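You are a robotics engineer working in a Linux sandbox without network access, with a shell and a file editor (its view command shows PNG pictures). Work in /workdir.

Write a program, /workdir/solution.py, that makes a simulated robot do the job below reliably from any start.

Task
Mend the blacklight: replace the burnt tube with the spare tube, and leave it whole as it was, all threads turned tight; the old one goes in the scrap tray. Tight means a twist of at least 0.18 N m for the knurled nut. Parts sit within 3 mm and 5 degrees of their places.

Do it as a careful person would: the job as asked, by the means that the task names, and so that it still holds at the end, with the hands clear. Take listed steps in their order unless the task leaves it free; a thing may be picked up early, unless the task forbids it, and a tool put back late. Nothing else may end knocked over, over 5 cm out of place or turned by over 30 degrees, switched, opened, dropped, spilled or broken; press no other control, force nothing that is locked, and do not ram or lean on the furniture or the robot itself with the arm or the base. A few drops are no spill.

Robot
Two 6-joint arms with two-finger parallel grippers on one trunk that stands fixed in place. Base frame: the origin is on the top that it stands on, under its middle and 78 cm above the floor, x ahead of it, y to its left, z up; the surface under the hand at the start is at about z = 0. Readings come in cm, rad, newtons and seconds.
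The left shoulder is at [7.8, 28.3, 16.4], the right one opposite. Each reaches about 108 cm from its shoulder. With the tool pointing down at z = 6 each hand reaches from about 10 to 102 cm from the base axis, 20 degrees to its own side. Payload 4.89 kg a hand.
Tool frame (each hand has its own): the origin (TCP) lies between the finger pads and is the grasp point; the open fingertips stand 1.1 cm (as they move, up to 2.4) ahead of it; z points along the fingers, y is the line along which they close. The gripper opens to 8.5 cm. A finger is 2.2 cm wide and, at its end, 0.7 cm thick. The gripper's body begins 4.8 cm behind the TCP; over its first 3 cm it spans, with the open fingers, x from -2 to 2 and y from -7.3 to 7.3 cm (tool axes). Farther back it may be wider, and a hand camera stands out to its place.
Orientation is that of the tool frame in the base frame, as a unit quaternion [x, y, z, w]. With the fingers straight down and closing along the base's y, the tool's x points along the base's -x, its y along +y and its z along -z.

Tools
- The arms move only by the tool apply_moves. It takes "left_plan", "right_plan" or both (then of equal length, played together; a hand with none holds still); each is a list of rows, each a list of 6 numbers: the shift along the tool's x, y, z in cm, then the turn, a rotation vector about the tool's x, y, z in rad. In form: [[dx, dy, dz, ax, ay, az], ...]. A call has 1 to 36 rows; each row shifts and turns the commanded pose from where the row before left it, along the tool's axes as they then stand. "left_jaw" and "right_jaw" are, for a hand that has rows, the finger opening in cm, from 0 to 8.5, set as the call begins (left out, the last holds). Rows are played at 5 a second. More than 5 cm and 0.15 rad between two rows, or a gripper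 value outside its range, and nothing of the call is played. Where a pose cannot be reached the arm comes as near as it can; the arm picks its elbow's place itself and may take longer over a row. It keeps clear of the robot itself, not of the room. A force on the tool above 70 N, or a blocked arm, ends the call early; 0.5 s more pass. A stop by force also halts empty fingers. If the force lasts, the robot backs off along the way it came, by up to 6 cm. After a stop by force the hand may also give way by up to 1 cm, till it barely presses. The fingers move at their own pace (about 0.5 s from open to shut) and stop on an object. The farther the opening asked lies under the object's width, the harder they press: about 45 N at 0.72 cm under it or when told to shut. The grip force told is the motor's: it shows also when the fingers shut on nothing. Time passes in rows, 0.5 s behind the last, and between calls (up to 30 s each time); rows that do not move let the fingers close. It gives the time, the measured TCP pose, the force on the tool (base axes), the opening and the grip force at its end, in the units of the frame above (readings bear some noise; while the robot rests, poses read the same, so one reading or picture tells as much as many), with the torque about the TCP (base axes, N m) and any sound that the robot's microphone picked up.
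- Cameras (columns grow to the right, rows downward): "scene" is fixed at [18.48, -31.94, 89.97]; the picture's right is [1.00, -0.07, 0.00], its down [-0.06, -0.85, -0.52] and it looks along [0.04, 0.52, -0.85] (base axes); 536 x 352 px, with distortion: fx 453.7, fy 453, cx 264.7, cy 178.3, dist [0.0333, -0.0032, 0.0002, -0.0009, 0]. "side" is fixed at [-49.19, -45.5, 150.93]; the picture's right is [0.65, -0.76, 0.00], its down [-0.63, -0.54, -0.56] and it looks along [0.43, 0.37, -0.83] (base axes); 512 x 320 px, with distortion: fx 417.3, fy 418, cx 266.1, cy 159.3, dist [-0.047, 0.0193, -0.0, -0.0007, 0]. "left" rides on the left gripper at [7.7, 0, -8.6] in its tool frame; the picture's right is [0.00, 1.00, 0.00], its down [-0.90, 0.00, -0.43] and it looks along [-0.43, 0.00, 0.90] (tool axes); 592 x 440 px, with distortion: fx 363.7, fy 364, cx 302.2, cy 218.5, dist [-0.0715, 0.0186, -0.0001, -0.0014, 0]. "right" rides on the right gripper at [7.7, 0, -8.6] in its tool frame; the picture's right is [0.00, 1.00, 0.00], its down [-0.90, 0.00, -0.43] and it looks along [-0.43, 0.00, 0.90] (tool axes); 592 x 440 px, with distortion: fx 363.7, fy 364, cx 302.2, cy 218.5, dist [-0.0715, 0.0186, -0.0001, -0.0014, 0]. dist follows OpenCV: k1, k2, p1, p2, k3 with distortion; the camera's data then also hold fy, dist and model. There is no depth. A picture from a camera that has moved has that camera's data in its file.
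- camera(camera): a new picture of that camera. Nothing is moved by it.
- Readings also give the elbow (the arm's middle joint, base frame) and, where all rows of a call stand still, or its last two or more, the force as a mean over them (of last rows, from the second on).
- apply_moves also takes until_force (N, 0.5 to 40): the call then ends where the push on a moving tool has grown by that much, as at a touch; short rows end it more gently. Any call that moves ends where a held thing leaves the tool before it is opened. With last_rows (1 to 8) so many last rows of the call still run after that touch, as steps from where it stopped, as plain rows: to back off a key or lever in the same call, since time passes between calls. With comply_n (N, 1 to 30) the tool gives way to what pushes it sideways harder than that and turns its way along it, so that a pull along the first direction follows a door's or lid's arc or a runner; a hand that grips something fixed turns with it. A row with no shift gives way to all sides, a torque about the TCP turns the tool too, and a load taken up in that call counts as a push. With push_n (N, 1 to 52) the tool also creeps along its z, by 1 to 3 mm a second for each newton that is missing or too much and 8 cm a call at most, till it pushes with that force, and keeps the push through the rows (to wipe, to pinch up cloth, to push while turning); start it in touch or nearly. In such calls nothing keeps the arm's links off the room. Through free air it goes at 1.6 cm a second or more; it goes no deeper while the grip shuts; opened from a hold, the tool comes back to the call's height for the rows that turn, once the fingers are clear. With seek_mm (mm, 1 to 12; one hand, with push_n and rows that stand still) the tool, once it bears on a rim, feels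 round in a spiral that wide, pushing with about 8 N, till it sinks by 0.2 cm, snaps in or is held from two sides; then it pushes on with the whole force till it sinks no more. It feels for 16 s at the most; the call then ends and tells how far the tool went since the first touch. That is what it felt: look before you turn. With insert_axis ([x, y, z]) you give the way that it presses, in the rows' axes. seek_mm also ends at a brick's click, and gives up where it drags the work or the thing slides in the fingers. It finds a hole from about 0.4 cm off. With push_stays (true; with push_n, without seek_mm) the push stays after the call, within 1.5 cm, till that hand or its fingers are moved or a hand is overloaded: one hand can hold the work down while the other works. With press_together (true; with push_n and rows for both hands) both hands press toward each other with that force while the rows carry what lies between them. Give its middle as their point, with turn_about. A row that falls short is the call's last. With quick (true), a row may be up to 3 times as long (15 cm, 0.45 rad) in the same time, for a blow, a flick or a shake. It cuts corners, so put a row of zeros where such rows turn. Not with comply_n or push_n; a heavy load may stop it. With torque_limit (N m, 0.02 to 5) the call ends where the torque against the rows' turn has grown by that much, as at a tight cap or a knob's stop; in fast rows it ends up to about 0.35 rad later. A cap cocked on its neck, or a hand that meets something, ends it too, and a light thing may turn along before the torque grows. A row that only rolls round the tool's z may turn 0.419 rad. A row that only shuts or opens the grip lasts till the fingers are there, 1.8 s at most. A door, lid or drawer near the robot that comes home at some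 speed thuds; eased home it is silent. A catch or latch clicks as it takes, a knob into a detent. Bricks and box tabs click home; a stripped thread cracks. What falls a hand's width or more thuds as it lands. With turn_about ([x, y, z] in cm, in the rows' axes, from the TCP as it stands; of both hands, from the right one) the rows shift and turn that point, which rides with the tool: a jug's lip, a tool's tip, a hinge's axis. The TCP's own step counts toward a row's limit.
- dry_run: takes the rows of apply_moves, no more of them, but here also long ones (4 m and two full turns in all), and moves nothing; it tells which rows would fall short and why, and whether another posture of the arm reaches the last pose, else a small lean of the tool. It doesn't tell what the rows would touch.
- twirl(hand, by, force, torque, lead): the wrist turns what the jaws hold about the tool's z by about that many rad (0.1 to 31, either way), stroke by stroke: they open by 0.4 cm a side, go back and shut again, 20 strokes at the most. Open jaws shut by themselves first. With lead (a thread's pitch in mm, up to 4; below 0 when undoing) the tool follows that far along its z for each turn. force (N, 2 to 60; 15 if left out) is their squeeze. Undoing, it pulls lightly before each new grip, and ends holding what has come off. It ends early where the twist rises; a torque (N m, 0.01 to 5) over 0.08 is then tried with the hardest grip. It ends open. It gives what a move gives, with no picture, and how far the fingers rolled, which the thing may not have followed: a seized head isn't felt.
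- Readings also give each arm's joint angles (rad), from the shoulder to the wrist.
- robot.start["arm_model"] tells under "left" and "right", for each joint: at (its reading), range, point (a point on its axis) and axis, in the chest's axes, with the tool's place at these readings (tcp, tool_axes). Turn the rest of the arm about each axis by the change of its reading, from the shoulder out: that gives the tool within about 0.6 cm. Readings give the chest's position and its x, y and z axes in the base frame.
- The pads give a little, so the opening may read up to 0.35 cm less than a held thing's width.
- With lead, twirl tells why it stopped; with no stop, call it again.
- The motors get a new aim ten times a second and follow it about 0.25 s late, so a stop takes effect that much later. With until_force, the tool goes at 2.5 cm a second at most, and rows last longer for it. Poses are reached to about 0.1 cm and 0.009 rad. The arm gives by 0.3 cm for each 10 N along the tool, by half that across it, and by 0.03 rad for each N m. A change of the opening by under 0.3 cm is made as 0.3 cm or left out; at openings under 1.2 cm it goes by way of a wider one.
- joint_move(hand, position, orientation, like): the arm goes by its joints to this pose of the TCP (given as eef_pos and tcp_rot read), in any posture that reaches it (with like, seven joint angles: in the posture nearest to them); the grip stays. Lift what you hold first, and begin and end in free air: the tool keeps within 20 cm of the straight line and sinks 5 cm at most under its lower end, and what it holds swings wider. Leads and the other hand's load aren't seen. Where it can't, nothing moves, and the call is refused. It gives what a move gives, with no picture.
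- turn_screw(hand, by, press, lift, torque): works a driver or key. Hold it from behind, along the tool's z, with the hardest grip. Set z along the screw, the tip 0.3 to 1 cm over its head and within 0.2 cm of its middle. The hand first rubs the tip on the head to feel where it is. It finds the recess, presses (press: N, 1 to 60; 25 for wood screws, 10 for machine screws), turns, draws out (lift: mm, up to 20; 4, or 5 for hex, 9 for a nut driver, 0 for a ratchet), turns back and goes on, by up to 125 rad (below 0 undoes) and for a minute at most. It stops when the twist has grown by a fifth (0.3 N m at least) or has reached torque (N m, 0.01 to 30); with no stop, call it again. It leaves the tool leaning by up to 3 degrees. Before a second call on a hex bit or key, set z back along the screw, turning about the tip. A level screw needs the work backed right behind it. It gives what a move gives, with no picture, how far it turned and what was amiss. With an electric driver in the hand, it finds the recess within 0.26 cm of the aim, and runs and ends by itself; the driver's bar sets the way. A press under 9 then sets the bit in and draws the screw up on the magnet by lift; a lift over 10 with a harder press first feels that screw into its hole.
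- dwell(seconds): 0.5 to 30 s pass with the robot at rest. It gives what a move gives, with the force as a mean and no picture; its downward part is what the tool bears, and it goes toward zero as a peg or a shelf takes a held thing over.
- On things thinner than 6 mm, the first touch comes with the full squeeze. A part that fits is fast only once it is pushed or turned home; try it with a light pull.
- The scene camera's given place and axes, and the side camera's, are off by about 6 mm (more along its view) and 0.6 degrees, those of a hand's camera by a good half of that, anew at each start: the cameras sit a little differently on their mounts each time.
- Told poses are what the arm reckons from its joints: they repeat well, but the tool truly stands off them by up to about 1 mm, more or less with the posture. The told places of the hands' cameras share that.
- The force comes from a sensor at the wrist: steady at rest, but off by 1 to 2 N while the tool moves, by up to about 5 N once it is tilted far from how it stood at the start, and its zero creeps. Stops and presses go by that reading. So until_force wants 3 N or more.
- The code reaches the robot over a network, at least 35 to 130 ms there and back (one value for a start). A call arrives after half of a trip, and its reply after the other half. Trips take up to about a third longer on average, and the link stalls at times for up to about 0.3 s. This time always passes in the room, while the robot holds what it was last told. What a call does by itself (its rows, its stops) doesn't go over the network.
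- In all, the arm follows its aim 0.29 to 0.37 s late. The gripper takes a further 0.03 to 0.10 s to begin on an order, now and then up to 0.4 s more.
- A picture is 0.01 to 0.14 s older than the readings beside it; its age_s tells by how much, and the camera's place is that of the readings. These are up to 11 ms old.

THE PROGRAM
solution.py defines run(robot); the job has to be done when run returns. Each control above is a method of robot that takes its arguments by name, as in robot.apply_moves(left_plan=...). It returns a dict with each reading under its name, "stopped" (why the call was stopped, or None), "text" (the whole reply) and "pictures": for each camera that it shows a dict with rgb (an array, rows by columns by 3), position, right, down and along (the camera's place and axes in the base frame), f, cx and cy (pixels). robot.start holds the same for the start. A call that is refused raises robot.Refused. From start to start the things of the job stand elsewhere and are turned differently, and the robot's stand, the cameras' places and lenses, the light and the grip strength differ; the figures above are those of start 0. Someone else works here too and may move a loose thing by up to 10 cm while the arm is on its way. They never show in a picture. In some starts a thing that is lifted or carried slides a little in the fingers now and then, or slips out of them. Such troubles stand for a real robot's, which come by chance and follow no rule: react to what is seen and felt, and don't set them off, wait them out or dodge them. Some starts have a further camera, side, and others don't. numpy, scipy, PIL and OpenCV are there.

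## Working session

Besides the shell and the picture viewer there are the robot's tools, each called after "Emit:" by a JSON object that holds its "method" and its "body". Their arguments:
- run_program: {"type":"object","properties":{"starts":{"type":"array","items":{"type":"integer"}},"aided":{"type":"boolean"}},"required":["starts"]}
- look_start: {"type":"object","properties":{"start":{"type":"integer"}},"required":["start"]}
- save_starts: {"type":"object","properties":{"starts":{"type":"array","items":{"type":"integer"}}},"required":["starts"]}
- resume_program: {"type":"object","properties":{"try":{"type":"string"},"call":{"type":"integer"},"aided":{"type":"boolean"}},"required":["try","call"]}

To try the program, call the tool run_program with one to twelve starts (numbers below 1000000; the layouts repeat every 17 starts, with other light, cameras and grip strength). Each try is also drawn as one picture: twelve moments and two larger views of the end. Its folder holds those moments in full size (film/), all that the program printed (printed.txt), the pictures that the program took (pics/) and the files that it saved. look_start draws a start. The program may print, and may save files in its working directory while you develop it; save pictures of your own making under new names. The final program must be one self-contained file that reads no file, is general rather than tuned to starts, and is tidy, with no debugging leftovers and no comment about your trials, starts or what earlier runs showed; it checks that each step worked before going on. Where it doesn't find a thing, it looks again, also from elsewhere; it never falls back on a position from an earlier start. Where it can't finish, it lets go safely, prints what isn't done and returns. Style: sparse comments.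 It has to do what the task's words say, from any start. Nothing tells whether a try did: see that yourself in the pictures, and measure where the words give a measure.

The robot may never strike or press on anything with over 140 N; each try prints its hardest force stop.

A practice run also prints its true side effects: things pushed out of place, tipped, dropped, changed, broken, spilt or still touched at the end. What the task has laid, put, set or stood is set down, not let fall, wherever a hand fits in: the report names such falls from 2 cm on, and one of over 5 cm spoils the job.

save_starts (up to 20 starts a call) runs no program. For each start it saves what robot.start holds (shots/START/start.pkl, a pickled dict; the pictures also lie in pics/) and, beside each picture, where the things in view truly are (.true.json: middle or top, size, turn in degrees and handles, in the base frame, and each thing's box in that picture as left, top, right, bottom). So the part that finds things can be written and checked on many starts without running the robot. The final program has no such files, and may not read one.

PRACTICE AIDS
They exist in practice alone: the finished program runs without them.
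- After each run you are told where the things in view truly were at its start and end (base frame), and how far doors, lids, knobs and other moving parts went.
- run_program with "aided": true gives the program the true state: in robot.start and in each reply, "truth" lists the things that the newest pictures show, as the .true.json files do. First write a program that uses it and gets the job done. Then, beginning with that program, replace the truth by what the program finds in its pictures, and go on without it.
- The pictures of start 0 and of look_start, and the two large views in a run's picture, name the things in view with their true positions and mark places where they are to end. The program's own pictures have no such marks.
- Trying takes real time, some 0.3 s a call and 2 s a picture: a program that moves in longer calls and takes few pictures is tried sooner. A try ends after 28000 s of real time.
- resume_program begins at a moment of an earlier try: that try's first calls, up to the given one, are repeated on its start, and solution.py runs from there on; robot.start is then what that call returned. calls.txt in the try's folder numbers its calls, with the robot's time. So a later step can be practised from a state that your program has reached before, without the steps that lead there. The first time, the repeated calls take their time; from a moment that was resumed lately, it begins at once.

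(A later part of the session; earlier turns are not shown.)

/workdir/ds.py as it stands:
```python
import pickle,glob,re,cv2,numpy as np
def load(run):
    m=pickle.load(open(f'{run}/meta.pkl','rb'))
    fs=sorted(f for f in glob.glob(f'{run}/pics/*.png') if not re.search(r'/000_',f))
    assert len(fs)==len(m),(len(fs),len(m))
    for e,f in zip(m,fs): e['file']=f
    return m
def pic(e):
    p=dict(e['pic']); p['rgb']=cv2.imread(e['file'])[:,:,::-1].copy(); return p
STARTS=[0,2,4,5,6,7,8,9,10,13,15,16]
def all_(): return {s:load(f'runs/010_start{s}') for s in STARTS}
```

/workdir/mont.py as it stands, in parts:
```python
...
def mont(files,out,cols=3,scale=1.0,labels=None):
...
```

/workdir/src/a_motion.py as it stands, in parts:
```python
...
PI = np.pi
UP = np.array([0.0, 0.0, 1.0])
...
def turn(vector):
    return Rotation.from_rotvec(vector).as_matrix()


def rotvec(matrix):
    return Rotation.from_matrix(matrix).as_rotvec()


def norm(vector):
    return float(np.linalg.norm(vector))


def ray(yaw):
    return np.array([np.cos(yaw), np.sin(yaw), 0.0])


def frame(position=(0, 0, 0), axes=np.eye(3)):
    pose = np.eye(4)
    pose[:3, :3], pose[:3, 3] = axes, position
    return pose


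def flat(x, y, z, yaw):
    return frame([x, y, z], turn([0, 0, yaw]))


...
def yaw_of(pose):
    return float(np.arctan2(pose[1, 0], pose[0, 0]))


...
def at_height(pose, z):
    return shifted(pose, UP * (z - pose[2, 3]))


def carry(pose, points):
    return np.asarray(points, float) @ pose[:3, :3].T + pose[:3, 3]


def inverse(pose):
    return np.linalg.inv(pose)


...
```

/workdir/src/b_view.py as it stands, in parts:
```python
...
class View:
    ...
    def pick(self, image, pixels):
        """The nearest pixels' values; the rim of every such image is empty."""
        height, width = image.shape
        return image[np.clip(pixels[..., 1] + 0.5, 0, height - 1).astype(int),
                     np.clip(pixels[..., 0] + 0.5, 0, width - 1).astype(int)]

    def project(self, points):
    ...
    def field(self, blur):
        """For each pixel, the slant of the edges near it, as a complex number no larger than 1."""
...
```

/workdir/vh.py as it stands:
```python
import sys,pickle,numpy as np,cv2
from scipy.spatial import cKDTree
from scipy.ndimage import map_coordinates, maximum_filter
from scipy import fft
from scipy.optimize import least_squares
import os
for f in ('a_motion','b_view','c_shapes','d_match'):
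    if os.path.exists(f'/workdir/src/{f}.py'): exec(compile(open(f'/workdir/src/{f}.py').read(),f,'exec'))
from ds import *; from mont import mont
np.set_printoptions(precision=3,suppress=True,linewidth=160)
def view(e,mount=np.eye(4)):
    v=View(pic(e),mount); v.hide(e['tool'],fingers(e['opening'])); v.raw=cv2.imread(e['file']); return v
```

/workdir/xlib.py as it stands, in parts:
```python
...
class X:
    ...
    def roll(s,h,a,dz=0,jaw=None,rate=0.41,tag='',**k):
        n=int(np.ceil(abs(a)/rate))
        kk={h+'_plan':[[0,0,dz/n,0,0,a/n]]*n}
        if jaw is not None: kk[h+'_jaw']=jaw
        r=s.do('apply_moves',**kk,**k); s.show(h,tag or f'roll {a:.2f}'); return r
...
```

View /workdir/v/a.png

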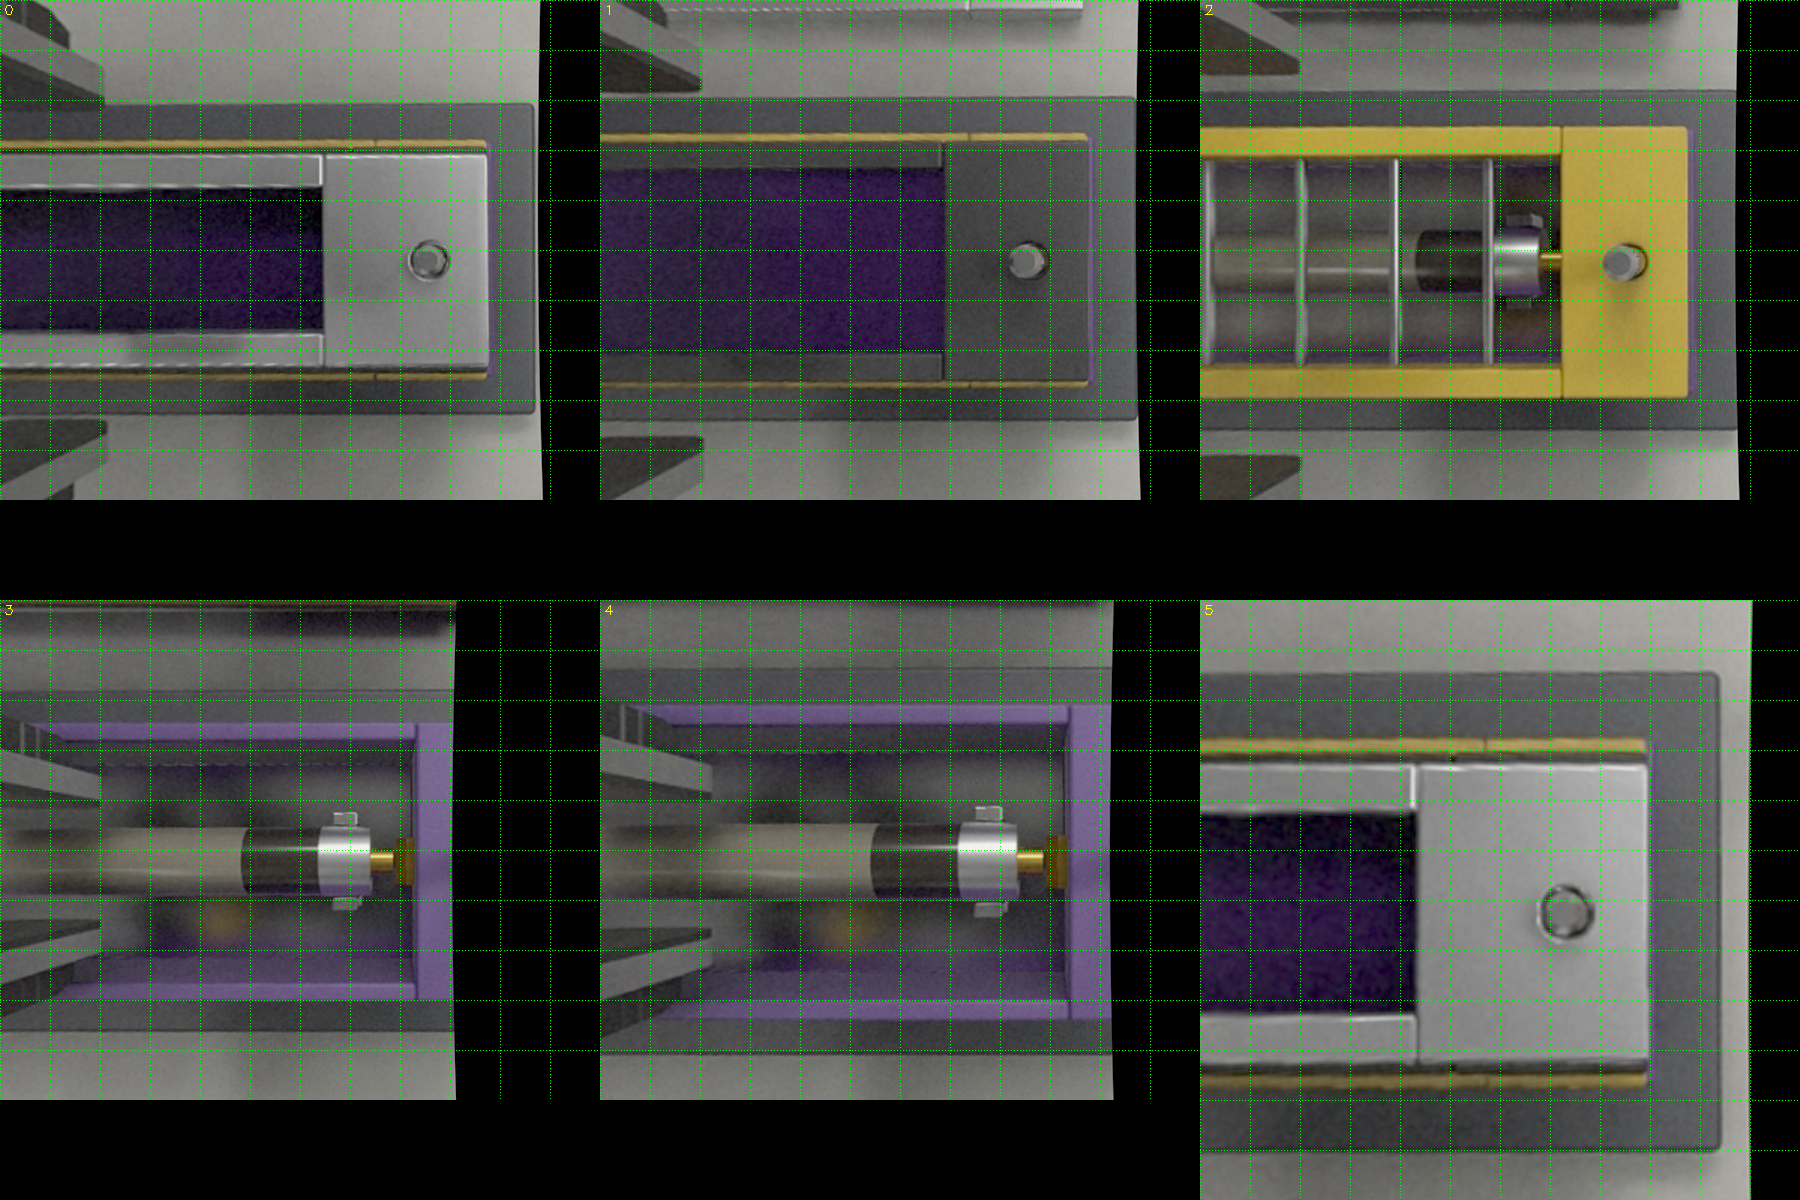

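```bash
cd /workdir; cat > src/c_shapes.py <<'E'


# ---------------------------------------------------------------- the things of the job

class Shape:
    """A thing's edges as points, its colours as spots, and the boxes that hide them. x is its length."""

    def __init__(self, name, length, width, height):
        self.name, self.size = name, np.array([length, width, height])
        self.width, self.height, self.top = width, height, height / 2
        self.edges, self.solids, self.spots = np.zeros((0, 10)), [], {}

    def add(self, points, tangents, facing=0.0, radius=0.0):
        """An edge with a radius is a cylinder's outline; one with a facing shows from that side only."""
        rows = np.zeros((len(points), 10))
        rows[:, :3], rows[:, 3:6], rows[:, 6:9], rows[:, 9] = points, tangents, facing, radius
        self.edges = np.vstack([self.edges, rows])

    def line(self, a, b, radius=0.0):
        step = np.subtract(b, a)
        count = int(2 + 4 * np.sqrt(norm(step)))
        self.add(a + np.outer((np.arange(count) + 0.5) / count, step), step / norm(step), radius=radius)

    def rod(self, a, b, radius):
        self.line(a, b, radius)
        self.line(a, b, -radius)

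    def ring(self, centre, radius, axis=UP, outer=False):
        first = np.roll(axis, 1)
        angles = np.linspace(0, 2 * PI, int(10 + 14 * radius), endpoint=False)[:, None]
        out = np.cos(angles) * first + np.sin(angles) * np.cross(axis, first)
        self.add(centre + radius * out, np.cross(axis, out), out if outer else 0.0)

    def rectangle(self, x, y, z):
        for side in (-1, 1):
            self.line((-x, side * y, z), (x, side * y, z))
            self.line((side * x, -y, z), (side * x, y, z))

    def paint(self, colour, xs, ys, z):
        spots = [(x, y, z) for x in {*xs, *np.negative(xs)} for y in {*ys, *np.negative(ys)}]
        self.spots[colour] = np.array([*self.spots.get(colour, []), *spots], float)

    def include(self, part, centre):
        self.edges = np.vstack([self.edges, part.edges + [*centre, *[0] * 7]])
        self.solids += [solid + centre for solid in part.solids]
        for colour, spots in part.spots.items():
            self.spots[colour] = np.array([*self.spots.get(colour, []), *(spots + centre)])

    def seen(self, points, eye):
        """Which of these points no box of the thing hides from the eye."""
        shown = np.ones(len(points), bool)
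        for low, high in self.solids:
            with np.errstate(divide="ignore", invalid="ignore"):
                a, b = (low + 0.04 - points) / (eye - points), (high - 0.04 - points) / (eye - points)
            shown &= np.maximum(np.minimum(a, b).max(1), 0) >= np.maximum(a, b).min(1)
        return shown

    def outline(self, eye):
        """Points and tangents of the edges that show from the eye, given in the thing's frame."""
        points, tangents, facing, radius = np.split(self.edges, [3, 6, 9], axis=1)
        aside = np.cross(tangents, eye - points)
        points = points + radius * aside / (np.linalg.norm(aside, axis=1, keepdims=True) + 1e-9)
        shown = ((facing * (eye - points)).sum(1) >= 0) & self.seen(points, eye)
        return points[shown], tangents[shown]


def frame_shape(name, width, height, window, rail, colour):
    shape = Shape(name, 2 * PLATE_END, width, height)
    shape.window, half, top = window, width / 2, height / 2
    for z in (top, -top):
        shape.rectangle(PLATE_END, half, z)
    for side in (-1, 1):
        shape.line((side * window, -half, top), (side * window, half, top))
        shape.line((-window, side * (half - rail), top), (window, side * (half - rail), top))
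        shape.solids.append(box(sorted([side * window, side * PLATE_END]), half, top))
        shape.solids.append(box(PLATE_END, sorted([side * half, side * (half - rail)]), top))
    shape.paint(colour, (8.1, 9.6), (half - 1.2, half - 0.5), top)
    shape.paint(colour, (1.5, 4.5), (half - rail / 2,), top)
    return shape


def plate_shape(*figures):
    shape = frame_shape(*figures)
    for side in (-1, 1):
        shape.ring((side * STUD_X, 0, shape.top), 0.41)
    return shape


def tube_shape(name, colour):
    shape = Shape(name, 14.6, 1.6, 1.6)
    shape.top = 0.0
    shape.rod((-6.8, 0, 0), (0, 0, 0), 0.8)
    shape.rod((0, 0, 0), (6.8, 0, 0), 0.8)
    for side in (-1, 1):
        shape.rod((side * 6.85, 0, 0), (side * 7.3, 0, 0), 0.23)
        shape.line((side * 7.3, -0.15, 0.15), (side * 7.3, 0.15, 0.15))
        for x in (5.6, 6.8):
            shape.ring((side * x, 0, 0), 0.8, ray(0), outer=True)
    shape.solids.append(box(6.8, 0.55, 0.55))
    shape.paint("yellow", (7.0, 7.15), (0,), 0.1)
    shape.paint(colour, (0.7, 2.1, 3.5), (0,), 0.4)
    return shape


def nut_shape():
    shape = Shape("knurled nut", 2.6, 2.6, 1.6)
    shape.ring((0, 0, 0.8), 1.27)
    shape.ring((0, 0, 0.8), 0.32)
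    shape.ring((0, 0, -0.8), 1.27, outer=True)
    shape.rod((0, 0, -0.7), (0, 0, 0.7), 1.27)
    shape.solids.append(box(0.9, 0.9, 0.8))
    shape.paint("yellow", (0.3, 0.7), (0.7,), 0.8)
    return shape


def tray_shape():
    shape = Shape("scrap tray", 21.0, 10.0, 2.6)
    shape.rectangle(10.5, 5.0, 1.3)
    shape.rectangle(10.1, 4.6, 1.3)
    shape.paint("red", (1, 3, 5, 7, 9.3), (1.8, 3.8), 1.3)
    return shape


def lamp_shape(plates=(), nuts=()):
    """The lamp with these plates on it and nuts at these ends; its origin is on the table."""
    shape = Shape("blacklight", 23.6, 9.6, 7.7)
    for z in (0.0, BASE_TOP):
        shape.rectangle(11.8, 4.8, z)
    shape.solids.append(box(11.8, 4.8, (0, BASE_TOP)))
    shape.paint("dark", (2, 6, 11), (4.0,), BASE_TOP)
    shape.top = BASE_TOP
    for part in (HOUSING, *plates):
        shape.include(part, UP * (shape.top + part.top))
        shape.top += part.height
    for end in nuts:
        shape.include(NUT, np.array([end * STUD_X, 0, shape.top + NUT.top]))
    return shape


PLATE_END, STUD_X, STUD_TOP, BASE_TOP, HOUSING_TOP, TUBE_Z, TRAY_FLOOR = 10.2, 9.0, 7.7, 0.4, 4.6, 3.2, 0.4
HOUSING = frame_shape("housing", 5.6, HOUSING_TOP - BASE_TOP, 7.6, 0.4, "purple")
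GUARD = plate_shape("tube guard", 5.6, 0.8, 7.6, 0.6, "yellow")
PANE = plate_shape("filter pane", 5.0, 0.9, 7.2, 0.6, "dark")
PANE.paint("purple", (1, 3.5, 6), (0.9,), 0.2)
PANE.solids.append(box(7.2, 2.0, 0.15))
BEZEL = plate_shape("lamp bezel", 4.4, 0.8, 6.8, 0.7, "pale")
PLATES = (GUARD, PANE, BEZEL)
BURNT, SPARE = tube_shape("burnt tube", "pale"), tube_shape("spare tube", "white")
NUT, TRAY = nut_shape(), tray_shape()
E
cat > src/d_match.py <<'E'


# ---------------------------------------------------------------- matching shapes to pictures

Match = namedtuple("Match", "pose edges colour shown score")
NO_MATCH = Match(np.eye(4), 0.0, 0.0, 0.0, 0.0)
RANDOM = np.random.default_rng(0)


def moved(pose, steps):
    """The pose after steps of six numbers (shift, turn) in its own axes."""
    steps = np.asarray(steps, float)
    change = np.tile(np.eye(4), (*steps.shape[:-1], 1, 1))
    change[..., :3, :3], change[..., :3, 3] = turn(steps[..., 3:]), steps[..., :3]
    return pose @ change


def draw(view, poses, points, tangents=None):
    """Pixels of a thing's points at these poses, and the edges' normals there as complex numbers."""
    axes = np.swapaxes(poses[..., :3, :3], -1, -2)
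    placed = points @ axes + poses[..., None, :3, 3]
    pixels = view.project(placed)
    if tangents is None:
        return pixels
    along = view.project(placed + 0.05 * tangents @ axes) - pixels
    normals = along[..., 1] - 1j * along[..., 0]
    return pixels, normals / (abs(normals) + 1e-9)


def eye_in(view, pose):
    return carry(inverse(pose), view.camera[:3, 3])


def colour_fit(view, shape, poses, eye):
    shares = []
    for colour, spots in shape.spots.items():
        pixels = draw(view, poses, spots[shape.seen(spots, eye)])
        clear = view.pick(view.clear, pixels)
        shares.append(((view.pick(view.colours[colour], pixels) * clear).sum(-1) + 0.25) / (clear.sum(-1) + 0.5))
    return np.mean(shares, 0)


def rate(view, shape, poses, blur):
    """How well each of many nearby poses suits the picture."""
    eye = eye_in(view, poses[0])
    points, tangents = shape.outline(eye)
    thin = 1 + int(len(points) * blur / 400)
    pixels, normals = draw(view, poses, points[::thin], tangents[::thin])
    agree = (view.pick(view.field(blur), pixels) * np.conj(normals * normals)).real
    count = view.pick(view.clear, pixels).sum(-1)
    return agree.sum(-1) / np.maximum(count, max(0.8 * count.max(), 10)) + 0.5 * colour_fit(view, shape, poses, eye)


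def pair_edges(view, shape, pose, reach):
    """The shape's points that have an edge of like slant within reach, with that edge."""
    points, tangents = shape.outline(eye_in(view, pose))
    pixels, normals = draw(view, pose, points, tangents)
    clear = view.pick(view.clear, pixels) > 0
    gap, index = view.tree.query(view.key(pixels, normals * normals), distance_upper_bound=reach + 1.2)
    found = clear & np.isfinite(gap)
    return points[found], view.edges[index[found]], normals[found], clear


def misses(view, pose, points, edges, normals):
    offsets = draw(view, pose, points) - edges
    return offsets[:, 0] * normals.real + offsets[:, 1] * normals.imag


def solve(residuals, steps, spread):
    """Robust least squares for steps that are expected within spread; a spread of 0 holds one."""
    free = np.flatnonzero(spread)
    for _ in range(3):
        now = residuals(steps)
        slopes = np.column_stack([(residuals(steps + 1e-4 * np.eye(len(steps))[i]) - now) / 1e-4 for i in free])
        weighted = slopes.T * 0.3 / (1 + (now / 0.8) ** 2)
        pull = 1 / np.square(spread)[free]
        steps = steps.copy()
        steps[free] -= np.linalg.solve(weighted @ slopes + np.diag(pull), weighted @ now + pull * steps[free])
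    return steps


def judge(view, shape, pose):
    *pairs, clear = pair_edges(view, shape, pose, 1.0)
    edges = np.exp(-0.5 * (misses(view, pose, *pairs) / 1.1) ** 2).sum() / max(clear.sum(), 15)
    colour = float(colour_fit(view, shape, pose, eye_in(view, pose)))
    shown = float(clear.mean()) if len(clear) else 0.0
    return Match(pose, edges, colour, shown, (edges + 0.5 * colour) * min(1.0, 0.5 + shown))


def settle(view, shape, pose, spread, steps=np.zeros(6)):
    """Draws the shape onto the nearest edges."""
    for reach in (2.0, 1.3, 1.0):
        pairs = pair_edges(view, shape, moved(pose, steps), reach)[:3]
        steps = solve(lambda trial: misses(view, moved(pose, trial), *pairs), steps, spread)
    return judge(view, shape, moved(pose, steps))


def locate(view, shape, pose, spread, tries=1200):
    """The best fit of the shape near a pose; spread is the doubt along and about its own axes."""
    spread = np.asarray(spread, float)
    best, scatter = np.zeros((1, 6)), spread
    for blur, keep in ((4.0, 30), (2.5, 16), (1.5, 8), (1.0, 8)):
        steps = np.vstack([best, best[RANDOM.integers(len(best), size=tries)]])
        steps[len(best):] += RANDOM.normal(size=(tries, 6)) * scatter * RANDOM.uniform(0.2, 1.2, (tries, 1))
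        rating = rate(view, shape, moved(pose, steps), blur) - 0.004 * ((steps / (spread + 1e-9)) ** 2).sum(1)
        best, scatter, tries = steps[np.argsort(-rating)[:keep]], 0.4 * scatter, max(500, tries // 2)
    fits = [settle(view, shape, pose, spread, steps) for steps in (np.zeros(6), *best[::3])]
    return max(fits, key=lambda fit: fit.score)


def scan(view, shape, z, centre, reach, count=4, cell=0.3):
    """Likely level poses of the shape with its origin at height z, from a top view of the picture."""
    half = int((reach + shape.size[0] / 2) / cell)
    ticks = np.arange(-half, half + 1) * cell
    grid = np.stack(np.meshgrid(centre[0] + ticks, centre[1] + ticks, [z + shape.top], indexing="ij"), -1)[:, :, 0]
    pixels = view.project(grid)
    slants, clear = view.pick(view.field(2.0), pixels), view.pick(view.clear, pixels)
    normals = np.sqrt(slants)
    dx, dy = (normals.real * step[..., 0] + normals.imag * step[..., 1] for step in np.gradient(pixels, axis=(0, 1)))
    slants = abs(slants) * np.exp(2j * np.arctan2(dy, dx))
    points, tangents = shape.outline(UP * 1e3)
    level = (abs(points[:, 2] - shape.top) < 0.85) & (abs(tangents[:, 2]) < 0.6)
    points, headings = points[level], np.arctan2(tangents[level, 1], tangents[level, 0])
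    layers = [slants.real, slants.imag] + [view.pick(view.colours[c], pixels) * clear for c in shape.spots]
    span = int(shape.size[0] * 0.56 / cell) + 1

    def response(layer, spots, weights, yaw):
        kernel = np.zeros((2 * span + 1,) * 2, np.float32)
        np.add.at(kernel, tuple((spots @ turn(UP * yaw).T / cell + span).round().astype(int).T[:2]), weights)
        return cv2.filter2D(np.float32(layer), -1, kernel / len(spots), borderType=cv2.BORDER_CONSTANT)

    yaws = [0.0] if shape.size[0] == shape.width else np.arange(0, PI, PI / 60)
    scores = []
    for yaw in yaws:
        wanted = -np.exp(2j * (headings + yaw))
        scores.append(response(layers[0], points, wanted.real, yaw) + response(layers[1], points, wanted.imag, yaw))
        for layer, spots in zip(layers[2:], shape.spots.values()):
            scores[-1] += response(layer, spots, 0.5 / len(shape.spots), yaw)
    best, which = np.max(scores, 0), np.argmax(scores, 0)
    best[np.linalg.norm(grid[..., :2] - centre[:2], axis=2) > reach] = 0
    peaks = np.argwhere((best == maximum_filter(best, 7)) & (best > 0.25))
    peaks = sorted(map(tuple, peaks), key=lambda peak: -best[peak])[:count]
    return [flat(*grid[peak][:2], z, yaws[which[peak]]) for peak in peaks]


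def calibrate(views, shape, pose, mount):
    """The camera's true seat on the hand and the shape's true pose, from views from several sides."""
    def seen_at(view, steps):
        return view.camera @ inverse(moved(view.told @ mount, steps[:6])) @ moved(pose, steps[6:])

    spread = np.array([0.4, 0.4, 0.4, 0.007, 0.007, 0.007, 1, 1, 0, 0, 0, 0.05])
    starts = [locate(view, shape, pose, [0.5, 0.5, 0.3, 0.004, 0.004, 0.015]).pose for view in views]
    steps = np.zeros(12)
    for reach in (1.0, 2.0, 1.3, 1.0):
        pairs = [pair_edges(view, shape, start, reach)[:3] for view, start in zip(views, starts)]
        for _ in range(2):
            steps = solve(lambda trial: np.concatenate(
                [misses(view, seen_at(view, trial), *pair) for view, pair in zip(views, pairs)]), steps, spread)
        starts = [seen_at(view, steps) for view in views]
    worst = min(judge(view, shape, start).edges for view, start in zip(views, starts))
    return moved(mount, steps[:6]), moved(pose, steps[6:]), worst
E
sed -i 's/^import os/import os\nfrom collections import namedtuple/' vh.py
cat >> vh.py <<'E'
def overlay(v,shape,pose,im=None,col=None,scale=1):
    if im is None: im=cv2.resize((255*(v.raw/255.)**0.7).astype(np.uint8),None,fx=scale,fy=scale,interpolation=cv2.INTER_CUBIC)
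    pts,tan=shape.outline(eye_in(v,pose)); pix=draw(v,pose,pts)
    *pairs,clear=pair_edges(v,shape,pose,1.0); ms=misses(v,pose,*pairs)
    good=draw(v,pose,pairs[0][abs(ms)<1])
    for P,c in ((pix[clear],(0,0,255)),(good,col or (0,255,0))):
        for p in P: cv2.circle(im,tuple(((p+0.5)*scale*16-8).astype(int)),16,c,-1,cv2.LINE_AA,4)
    return im
def tr(e,name,near=None):
    c=[t for t in e['truth'] if t['name']==name and 'centre' in t]
    if not c: return None
    t=min(c,key=lambda t:norm(np.subtract(t['centre'],near))) if near is not None else c[0]
    return flat(*t['centre'],np.radians(t['yaw']))
def lamp_truth(e):
    p=tr(e,'blacklight housing'); 
    return None if p is None else at_height(p,0)
E
cat > t1.py <<'E'
from vh import *
import time
A=all_(); ims=[]; WH=lamp_shape(PLATES,(-1,1)); M={}
for s in STARTS:
    m=A[s]; T=lamp_truth(m[0])
    t=time.time(); v=view(m[0]); c=scan(v,WH,0,np.array([18,5]),28); t1=time.time()-t
    fits=[locate(v,WH,p,[0.6,0.6,0.2,0,0,0.04]) for p in c]; f=max(fits,key=lambda f:f.score); t2=time.time()-t
    vs=[view(e) for e in m if e['tag']=='calib']
    mount,pose,worst=calibrate(vs,WH,f.pose,np.eye(4)); M[s]=mount
    print(s,len(vs),[round(x.score,2) for x in fits],(f.pose-T)[:3,3],'cal',(pose-T)[:3,3],round(np.degrees(yaw_of(pose))%180,2),mount[:3,3],np.degrees(rotvec(mount[:3,:3])),round(worst,2),round(t1,1),round(t2,1),round(time.time()-t,1))
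    if s==4:
        for e in [e for e in m if e['tag']=='calib'][1:5]: ims.append(overlay(view(e,mount),WH,pose,scale=1.6))
pickle.dump(M,open('mounts.pkl','wb'))
mont(ims,'v/a.png',2,1)
E
python3 t1.py
```

```text
Traceback (most recent call last):
  File "/workdir/t1.py", line 10, in <module>
    print(s,len(vs),[round(x.score,2) for x in fits],(f.pose-T)[:3,3],'cal',(pose-T)[:3,3],round(np.degrees(yaw_of(pose))%180,2),mount[:3,3],np.degrees(rotvec(mount[:3,:3])),round(worst,2),round(t1,1),round(t2,1),round(time.time()-t,1))
                                                      ~~~~~~^~
TypeError: unsupported operand type(s) for -: 'float' and 'NoneType'
```

View /workdir/v/a.png

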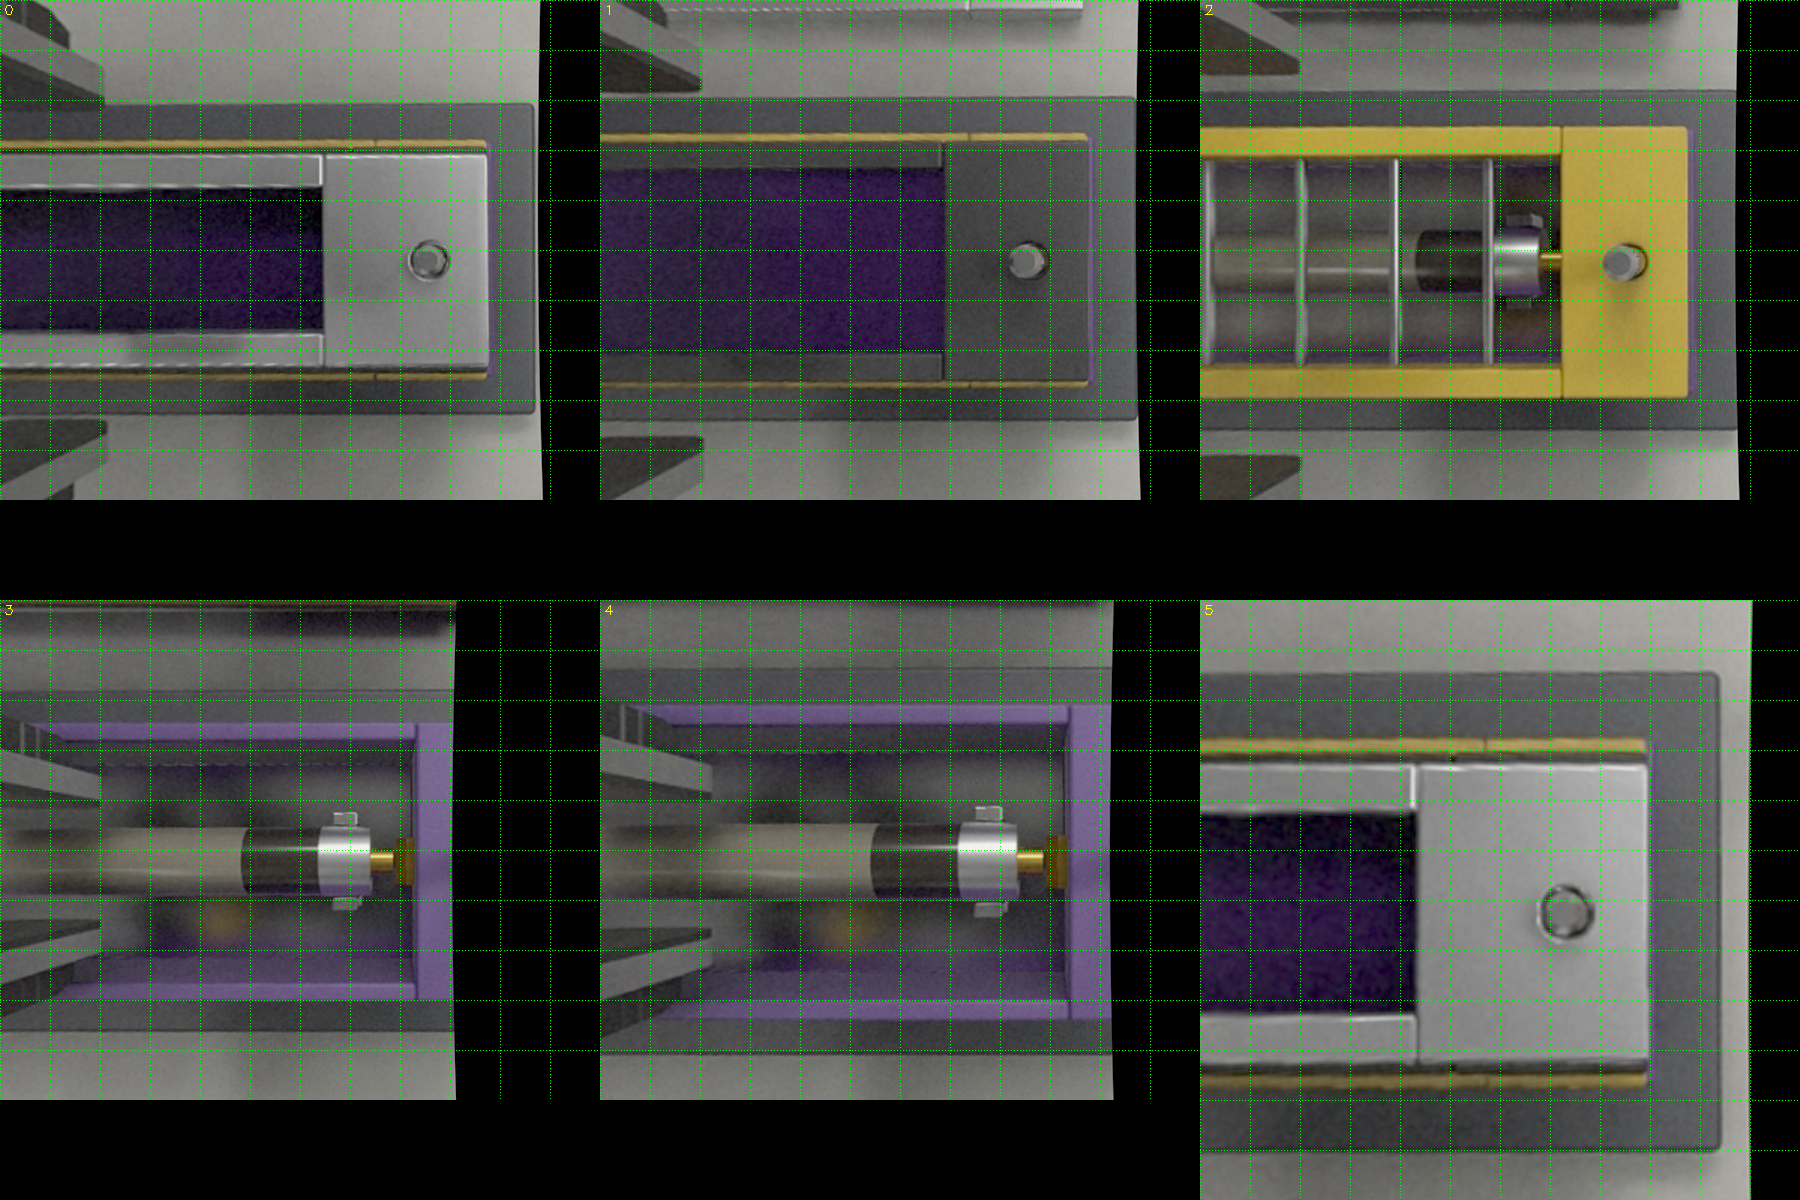

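```bash
cd /workdir; sed -i 's/T=lamp_truth(m\[0\])/T=next(lamp_truth(e) for e in m if lamp_truth(e) is not None)/; s/calibrate(vs,WH,f.pose,/calibrate(vs,WH,at_height(f.pose,0),/' t1.py; python3 t1.py
```

```text
0 6 [np.float64(1.19), np.float64(0.81), np.float64(0.76), np.float64(0.43)] [ 0.059  0.411 -0.213] cal [0.072 0.047 0.   ] 90.01 [ 0.057  0.266 -0.355] [0.187 0.384 0.23 ] 0.75 1.0 1.6 3.2
2 6 [np.float64(1.18), np.float64(0.78), np.float64(0.78), np.float64(0.43)] [ 0.304 -0.003 -0.059] cal [-0.053  0.023  0.   ] 90.04 [-0.085 -0.07   0.152] [-0.448  0.092  0.115] 0.71 1.0 1.5 3.1
4 6 [np.float64(1.22), np.float64(0.42), np.float64(0.77), np.float64(0.78)] [ 0.664 -0.282 -0.387] cal [-0.028 -0.085  0.   ] 90.09 [-0.153  0.482 -0.199] [-0.421 -0.026  0.139] 0.75 1.1 1.6 3.1
5 6 [np.float64(1.07), np.float64(0.4), np.float64(0.69), np.float64(0.69)] [ 0.135 -0.155  0.058] cal [-0.082  0.043  0.   ] 90.04 [-0.155 -0.197  0.251] [-0.415 -0.035  0.176] 0.72 1.0 1.5 2.9
6 6 [np.float64(1.01), np.float64(1.02), np.float64(0.63), np.float64(0.46)] [-0.41  -0.26  -0.112] cal [-0.037 -0.053  0.   ] 89.96 [-0.368 -0.235 -0.391] [-0.053  0.142  0.186] 0.67 1.0 1.5 3.0
7 6 [np.float64(1.11), np.float64(0.43), np.float64(0.65), np.float64(0.71)] [ 0.194 -0.121 -0.385] cal [0.099 0.048 0.   ] 89.99 [-0.064  0.202 -0.606] [-0.193 -0.168  0.366] 0.74 1.0 1.5 3.1
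8 6 [np.float64(1.2), np.float64(1.2), np.float64(0.72), np.float64(0.46)] [-0.557  0.514 -0.512] cal [-0.045 -0.052  0.   ] 90.16 [ 0.5   -0.127 -0.991] [-0.038  0.233  0.064] 0.75 1.0 1.6 3.0
9 6 [np.float64(1.04), np.float64(0.68), np.float64(0.41), np.float64(0.67)] [0.246 0.333 0.259] cal [ 0.105 -0.012  0.   ] 89.9 [0.478 0.214 0.612] [ 0.176 -0.166  0.205] 0.71 1.1 1.6 3.0
10 6 [np.float64(1.03), np.float64(0.71), np.float64(0.6), np.float64(0.47)] [ 0.593  0.282 -0.06 ] cal [ 0.036 -0.019  0.   ] 89.84 [0.247 0.031 0.253] [-0.416 -0.041 -0.5  ] 0.68 1.0 1.5 3.0
13 6 [np.float64(1.2), np.float64(0.75), np.float64(0.76), np.float64(0.46)] [-0.277  0.495 -0.081] cal [-0.042  0.161  0.   ] 90.16 [ 0.176 -0.091 -0.138] [ 0.128  0.089 -0.025] 0.73 1.0 1.5 3.0
15 6 [np.float64(1.21), np.float64(0.86), np.float64(0.74), np.float64(0.44)] [ 0.224  0.281 -0.305] cal [-0.038  0.049  0.   ] 89.75 [ 0.125  0.202 -0.237] [-0.311  0.11  -0.299] 0.74 1.0 1.6 3.1
16 6 [np.float64(0.95), np.float64(0.4), np.float64(0.62), np.float64(0.61)] [-0.576 -0.571 -0.328] cal [0.062 0.044 0.   ] 90.07 [-0.207 -0.242 -1.004] [ 0.073 -0.485 -0.137] 0.69 1.0 1.6 3.1
```

View /workdir/v/a.png

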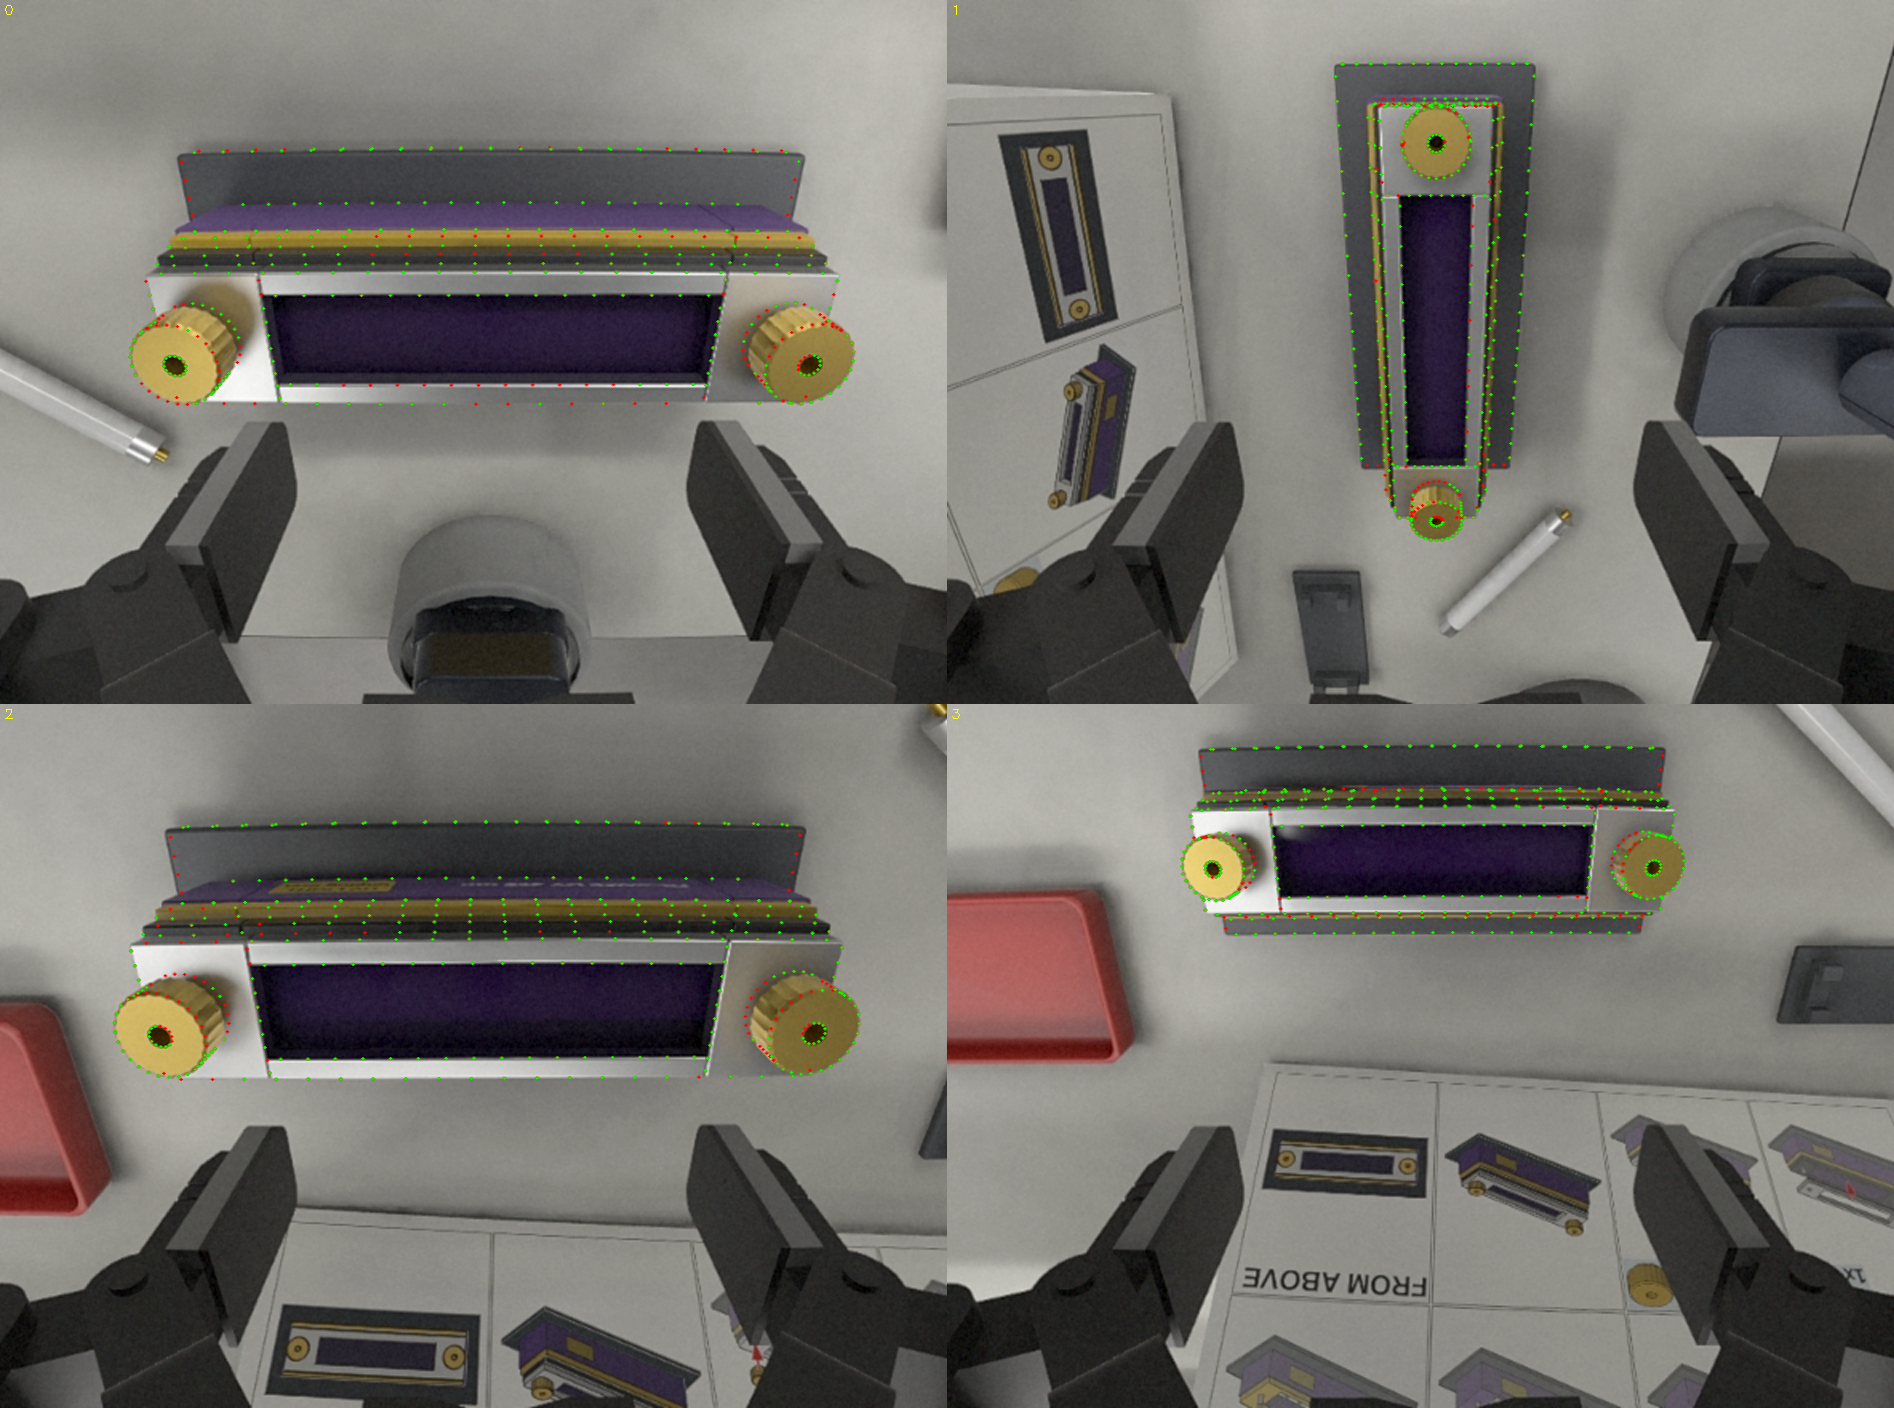

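```bash
cd /workdir; cat > t2.py <<'E'
from vh import *
from collections import defaultdict
A=all_(); M=pickle.load(open('mounts.pkl','rb'))
def stats(cases,shape,reach=2.5):
    acc=defaultdict(list); tot=defaultdict(int)
    for v,pose in cases:
        pts,tan=shape.outline(eye_in(v,pose)); pix,nrm=draw(v,pose,pts,tan); clear=v.pick(v.clear,pix)>0
        gap,idx=v.tree.query(v.key(pix,nrm*nrm),distance_upper_bound=reach)
        J=np.stack([((draw(v,pose,pts+0.01*a)-pix)*np.c_[nrm.real,nrm.imag]).sum(1)/0.01 for a in np.eye(3)],1)
        for p,t,q,n,c,g,i,j in zip(pts,tan,pix,nrm,clear,gap,idx,J):
            if not c: continue
            if abs(t[0])>0.9999 and abs(p[1])>0.5 and abs(abs(p[1])-round(abs(p[1]),1))<1e-6: k=('y',round(abs(p[1]),2),round(p[2],2)); o=np.array([0,np.sign(p[1]),0])
            elif abs(t[1])>0.9999 and abs(abs(p[0])-round(abs(p[0]),1))<1e-6: k=('x',round(abs(p[0]),2),round(p[2],2)); o=np.array([np.sign(p[0]),0,0])
            elif abs(t[2])<1e-6:
                c0=np.array([np.sign(p[0])*9*(shape.size[0]>5),0,p[2]]); k=('r',round(norm(p-c0),2),round(p[2],2)); o=(p-c0)/norm(p-c0)
            else: continue
            tot[k]+=1
            if np.isfinite(g): d=v.edges[i]-q; acc[k].append((j@o,j[2],d[0]*n.real+d[1]*n.imag))
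    for k in sorted(acc):
        a=np.array(acc[k])
        if len(a)<20: continue
        x=np.zeros(2)
        for _ in range(10):
            w=1/(1+((a[:,2]-a[:,:2]@x)/0.7)**2); x=np.linalg.solve((a[:,:2].T*w)@a[:,:2]+np.eye(2)*300,(a[:,:2].T*w)@a[:,2])
        print(k[0],k[1],k[2],'n',tot[k],'found %.2f'%(len(a)/tot[k]),'out,up',x,'mad %.2f -> %.2f'%(np.median(abs(a[:,2])),np.median(abs(a[:,2]-a[:,:2]@x))))
if __name__=='__main__':
    WH=lamp_shape(PLATES,(-1,1)); cases=[]
    for s in STARTS:
        m=A[s]; T=next(lamp_truth(e) for e in m if lamp_truth(e) is not None)
        for e in m:
            if e['tag'] in('calib','spot'):
                v=view(e,M[s]); cases.append((v,settle(v,WH,T,np.array([.2,.2,0.02,0,0,0.01])).pose))
    stats(cases,WH)
E
python3 t2.py
```

```text
r 0.32 8.7 n 2352 found 0.99 out,up [-0.044  0.058] mad 0.78 -> 0.32
r 1.27 7.1 n 2048 found 0.79 out,up [-0.056 -0.045] mad 1.02 -> 0.77
r 1.27 8.7 n 4521 found 0.96 out,up [ 0.002 -0.028] mad 0.51 -> 0.45
x 6.8 7.1 n 1680 found 0.93 out,up [-0.027  0.032] mad 0.55 -> 0.46
x 7.2 6.3 n 202 found 0.28 out,up [-0.027 -0.006] mad 0.97 -> 0.53
x 7.6 5.4 n 168 found 0.37 out,up [-0.041  0.011] mad 0.77 -> 0.30
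x 10.2 0.4 n 264 found 0.85 out,up [-0.012  0.008] mad 0.56 -> 0.51
x 10.2 4.6 n 528 found 1.00 out,up [ 0.008 -0.031] mad 0.31 -> 0.29
x 10.2 5.4 n 648 found 0.94 out,up [ 0.044 -0.11 ] mad 0.82 -> 0.36
x 10.2 6.3 n 641 found 0.93 out,up [ 0.037 -0.091] mad 0.89 -> 0.80
x 10.2 7.1 n 977 found 0.75 out,up [ 0.006 -0.002] mad 0.31 -> 0.34
x 11.8 0.0 n 336 found 1.00 out,up [-0.026  0.   ] mad 0.36 -> 0.14
x 11.8 0.4 n 986 found 0.77 out,up [-0.022  0.369] mad 0.84 -> 0.19
y 1.5 7.1 n 2688 found 1.00 out,up [-0.043 -0.042] mad 0.75 -> 0.30
y 2.2 6.3 n 1260 found 0.95 out,up [-0.01   0.012] mad 0.32 -> 0.28
y 2.2 7.1 n 3358 found 0.98 out,up [ 0.02  -0.079] mad 0.43 -> 0.26
y 2.5 5.4 n 1200 found 0.98 out,up [-0.034  0.005] mad 0.63 -> 0.37
y 2.5 6.3 n 2640 found 0.92 out,up [-0.001 -0.047] mad 0.32 -> 0.29
y 2.8 0.4 n 1200 found 0.99 out,up [0.055 0.378] mad 0.48 -> 0.32
y 2.8 4.6 n 2400 found 1.00 out,up [ 0.    -0.052] mad 0.23 -> 0.13
y 2.8 5.4 n 2520 found 0.90 out,up [0.017 0.137] mad 0.60 -> 0.34
y 4.8 0.0 n 1260 found 0.99 out,up [-0.017  0.358] mad 0.92 -> 0.17
y 4.8 0.4 n 2730 found 1.00 out,up [0.009 0.121] mad 0.36 -> 0.25
```

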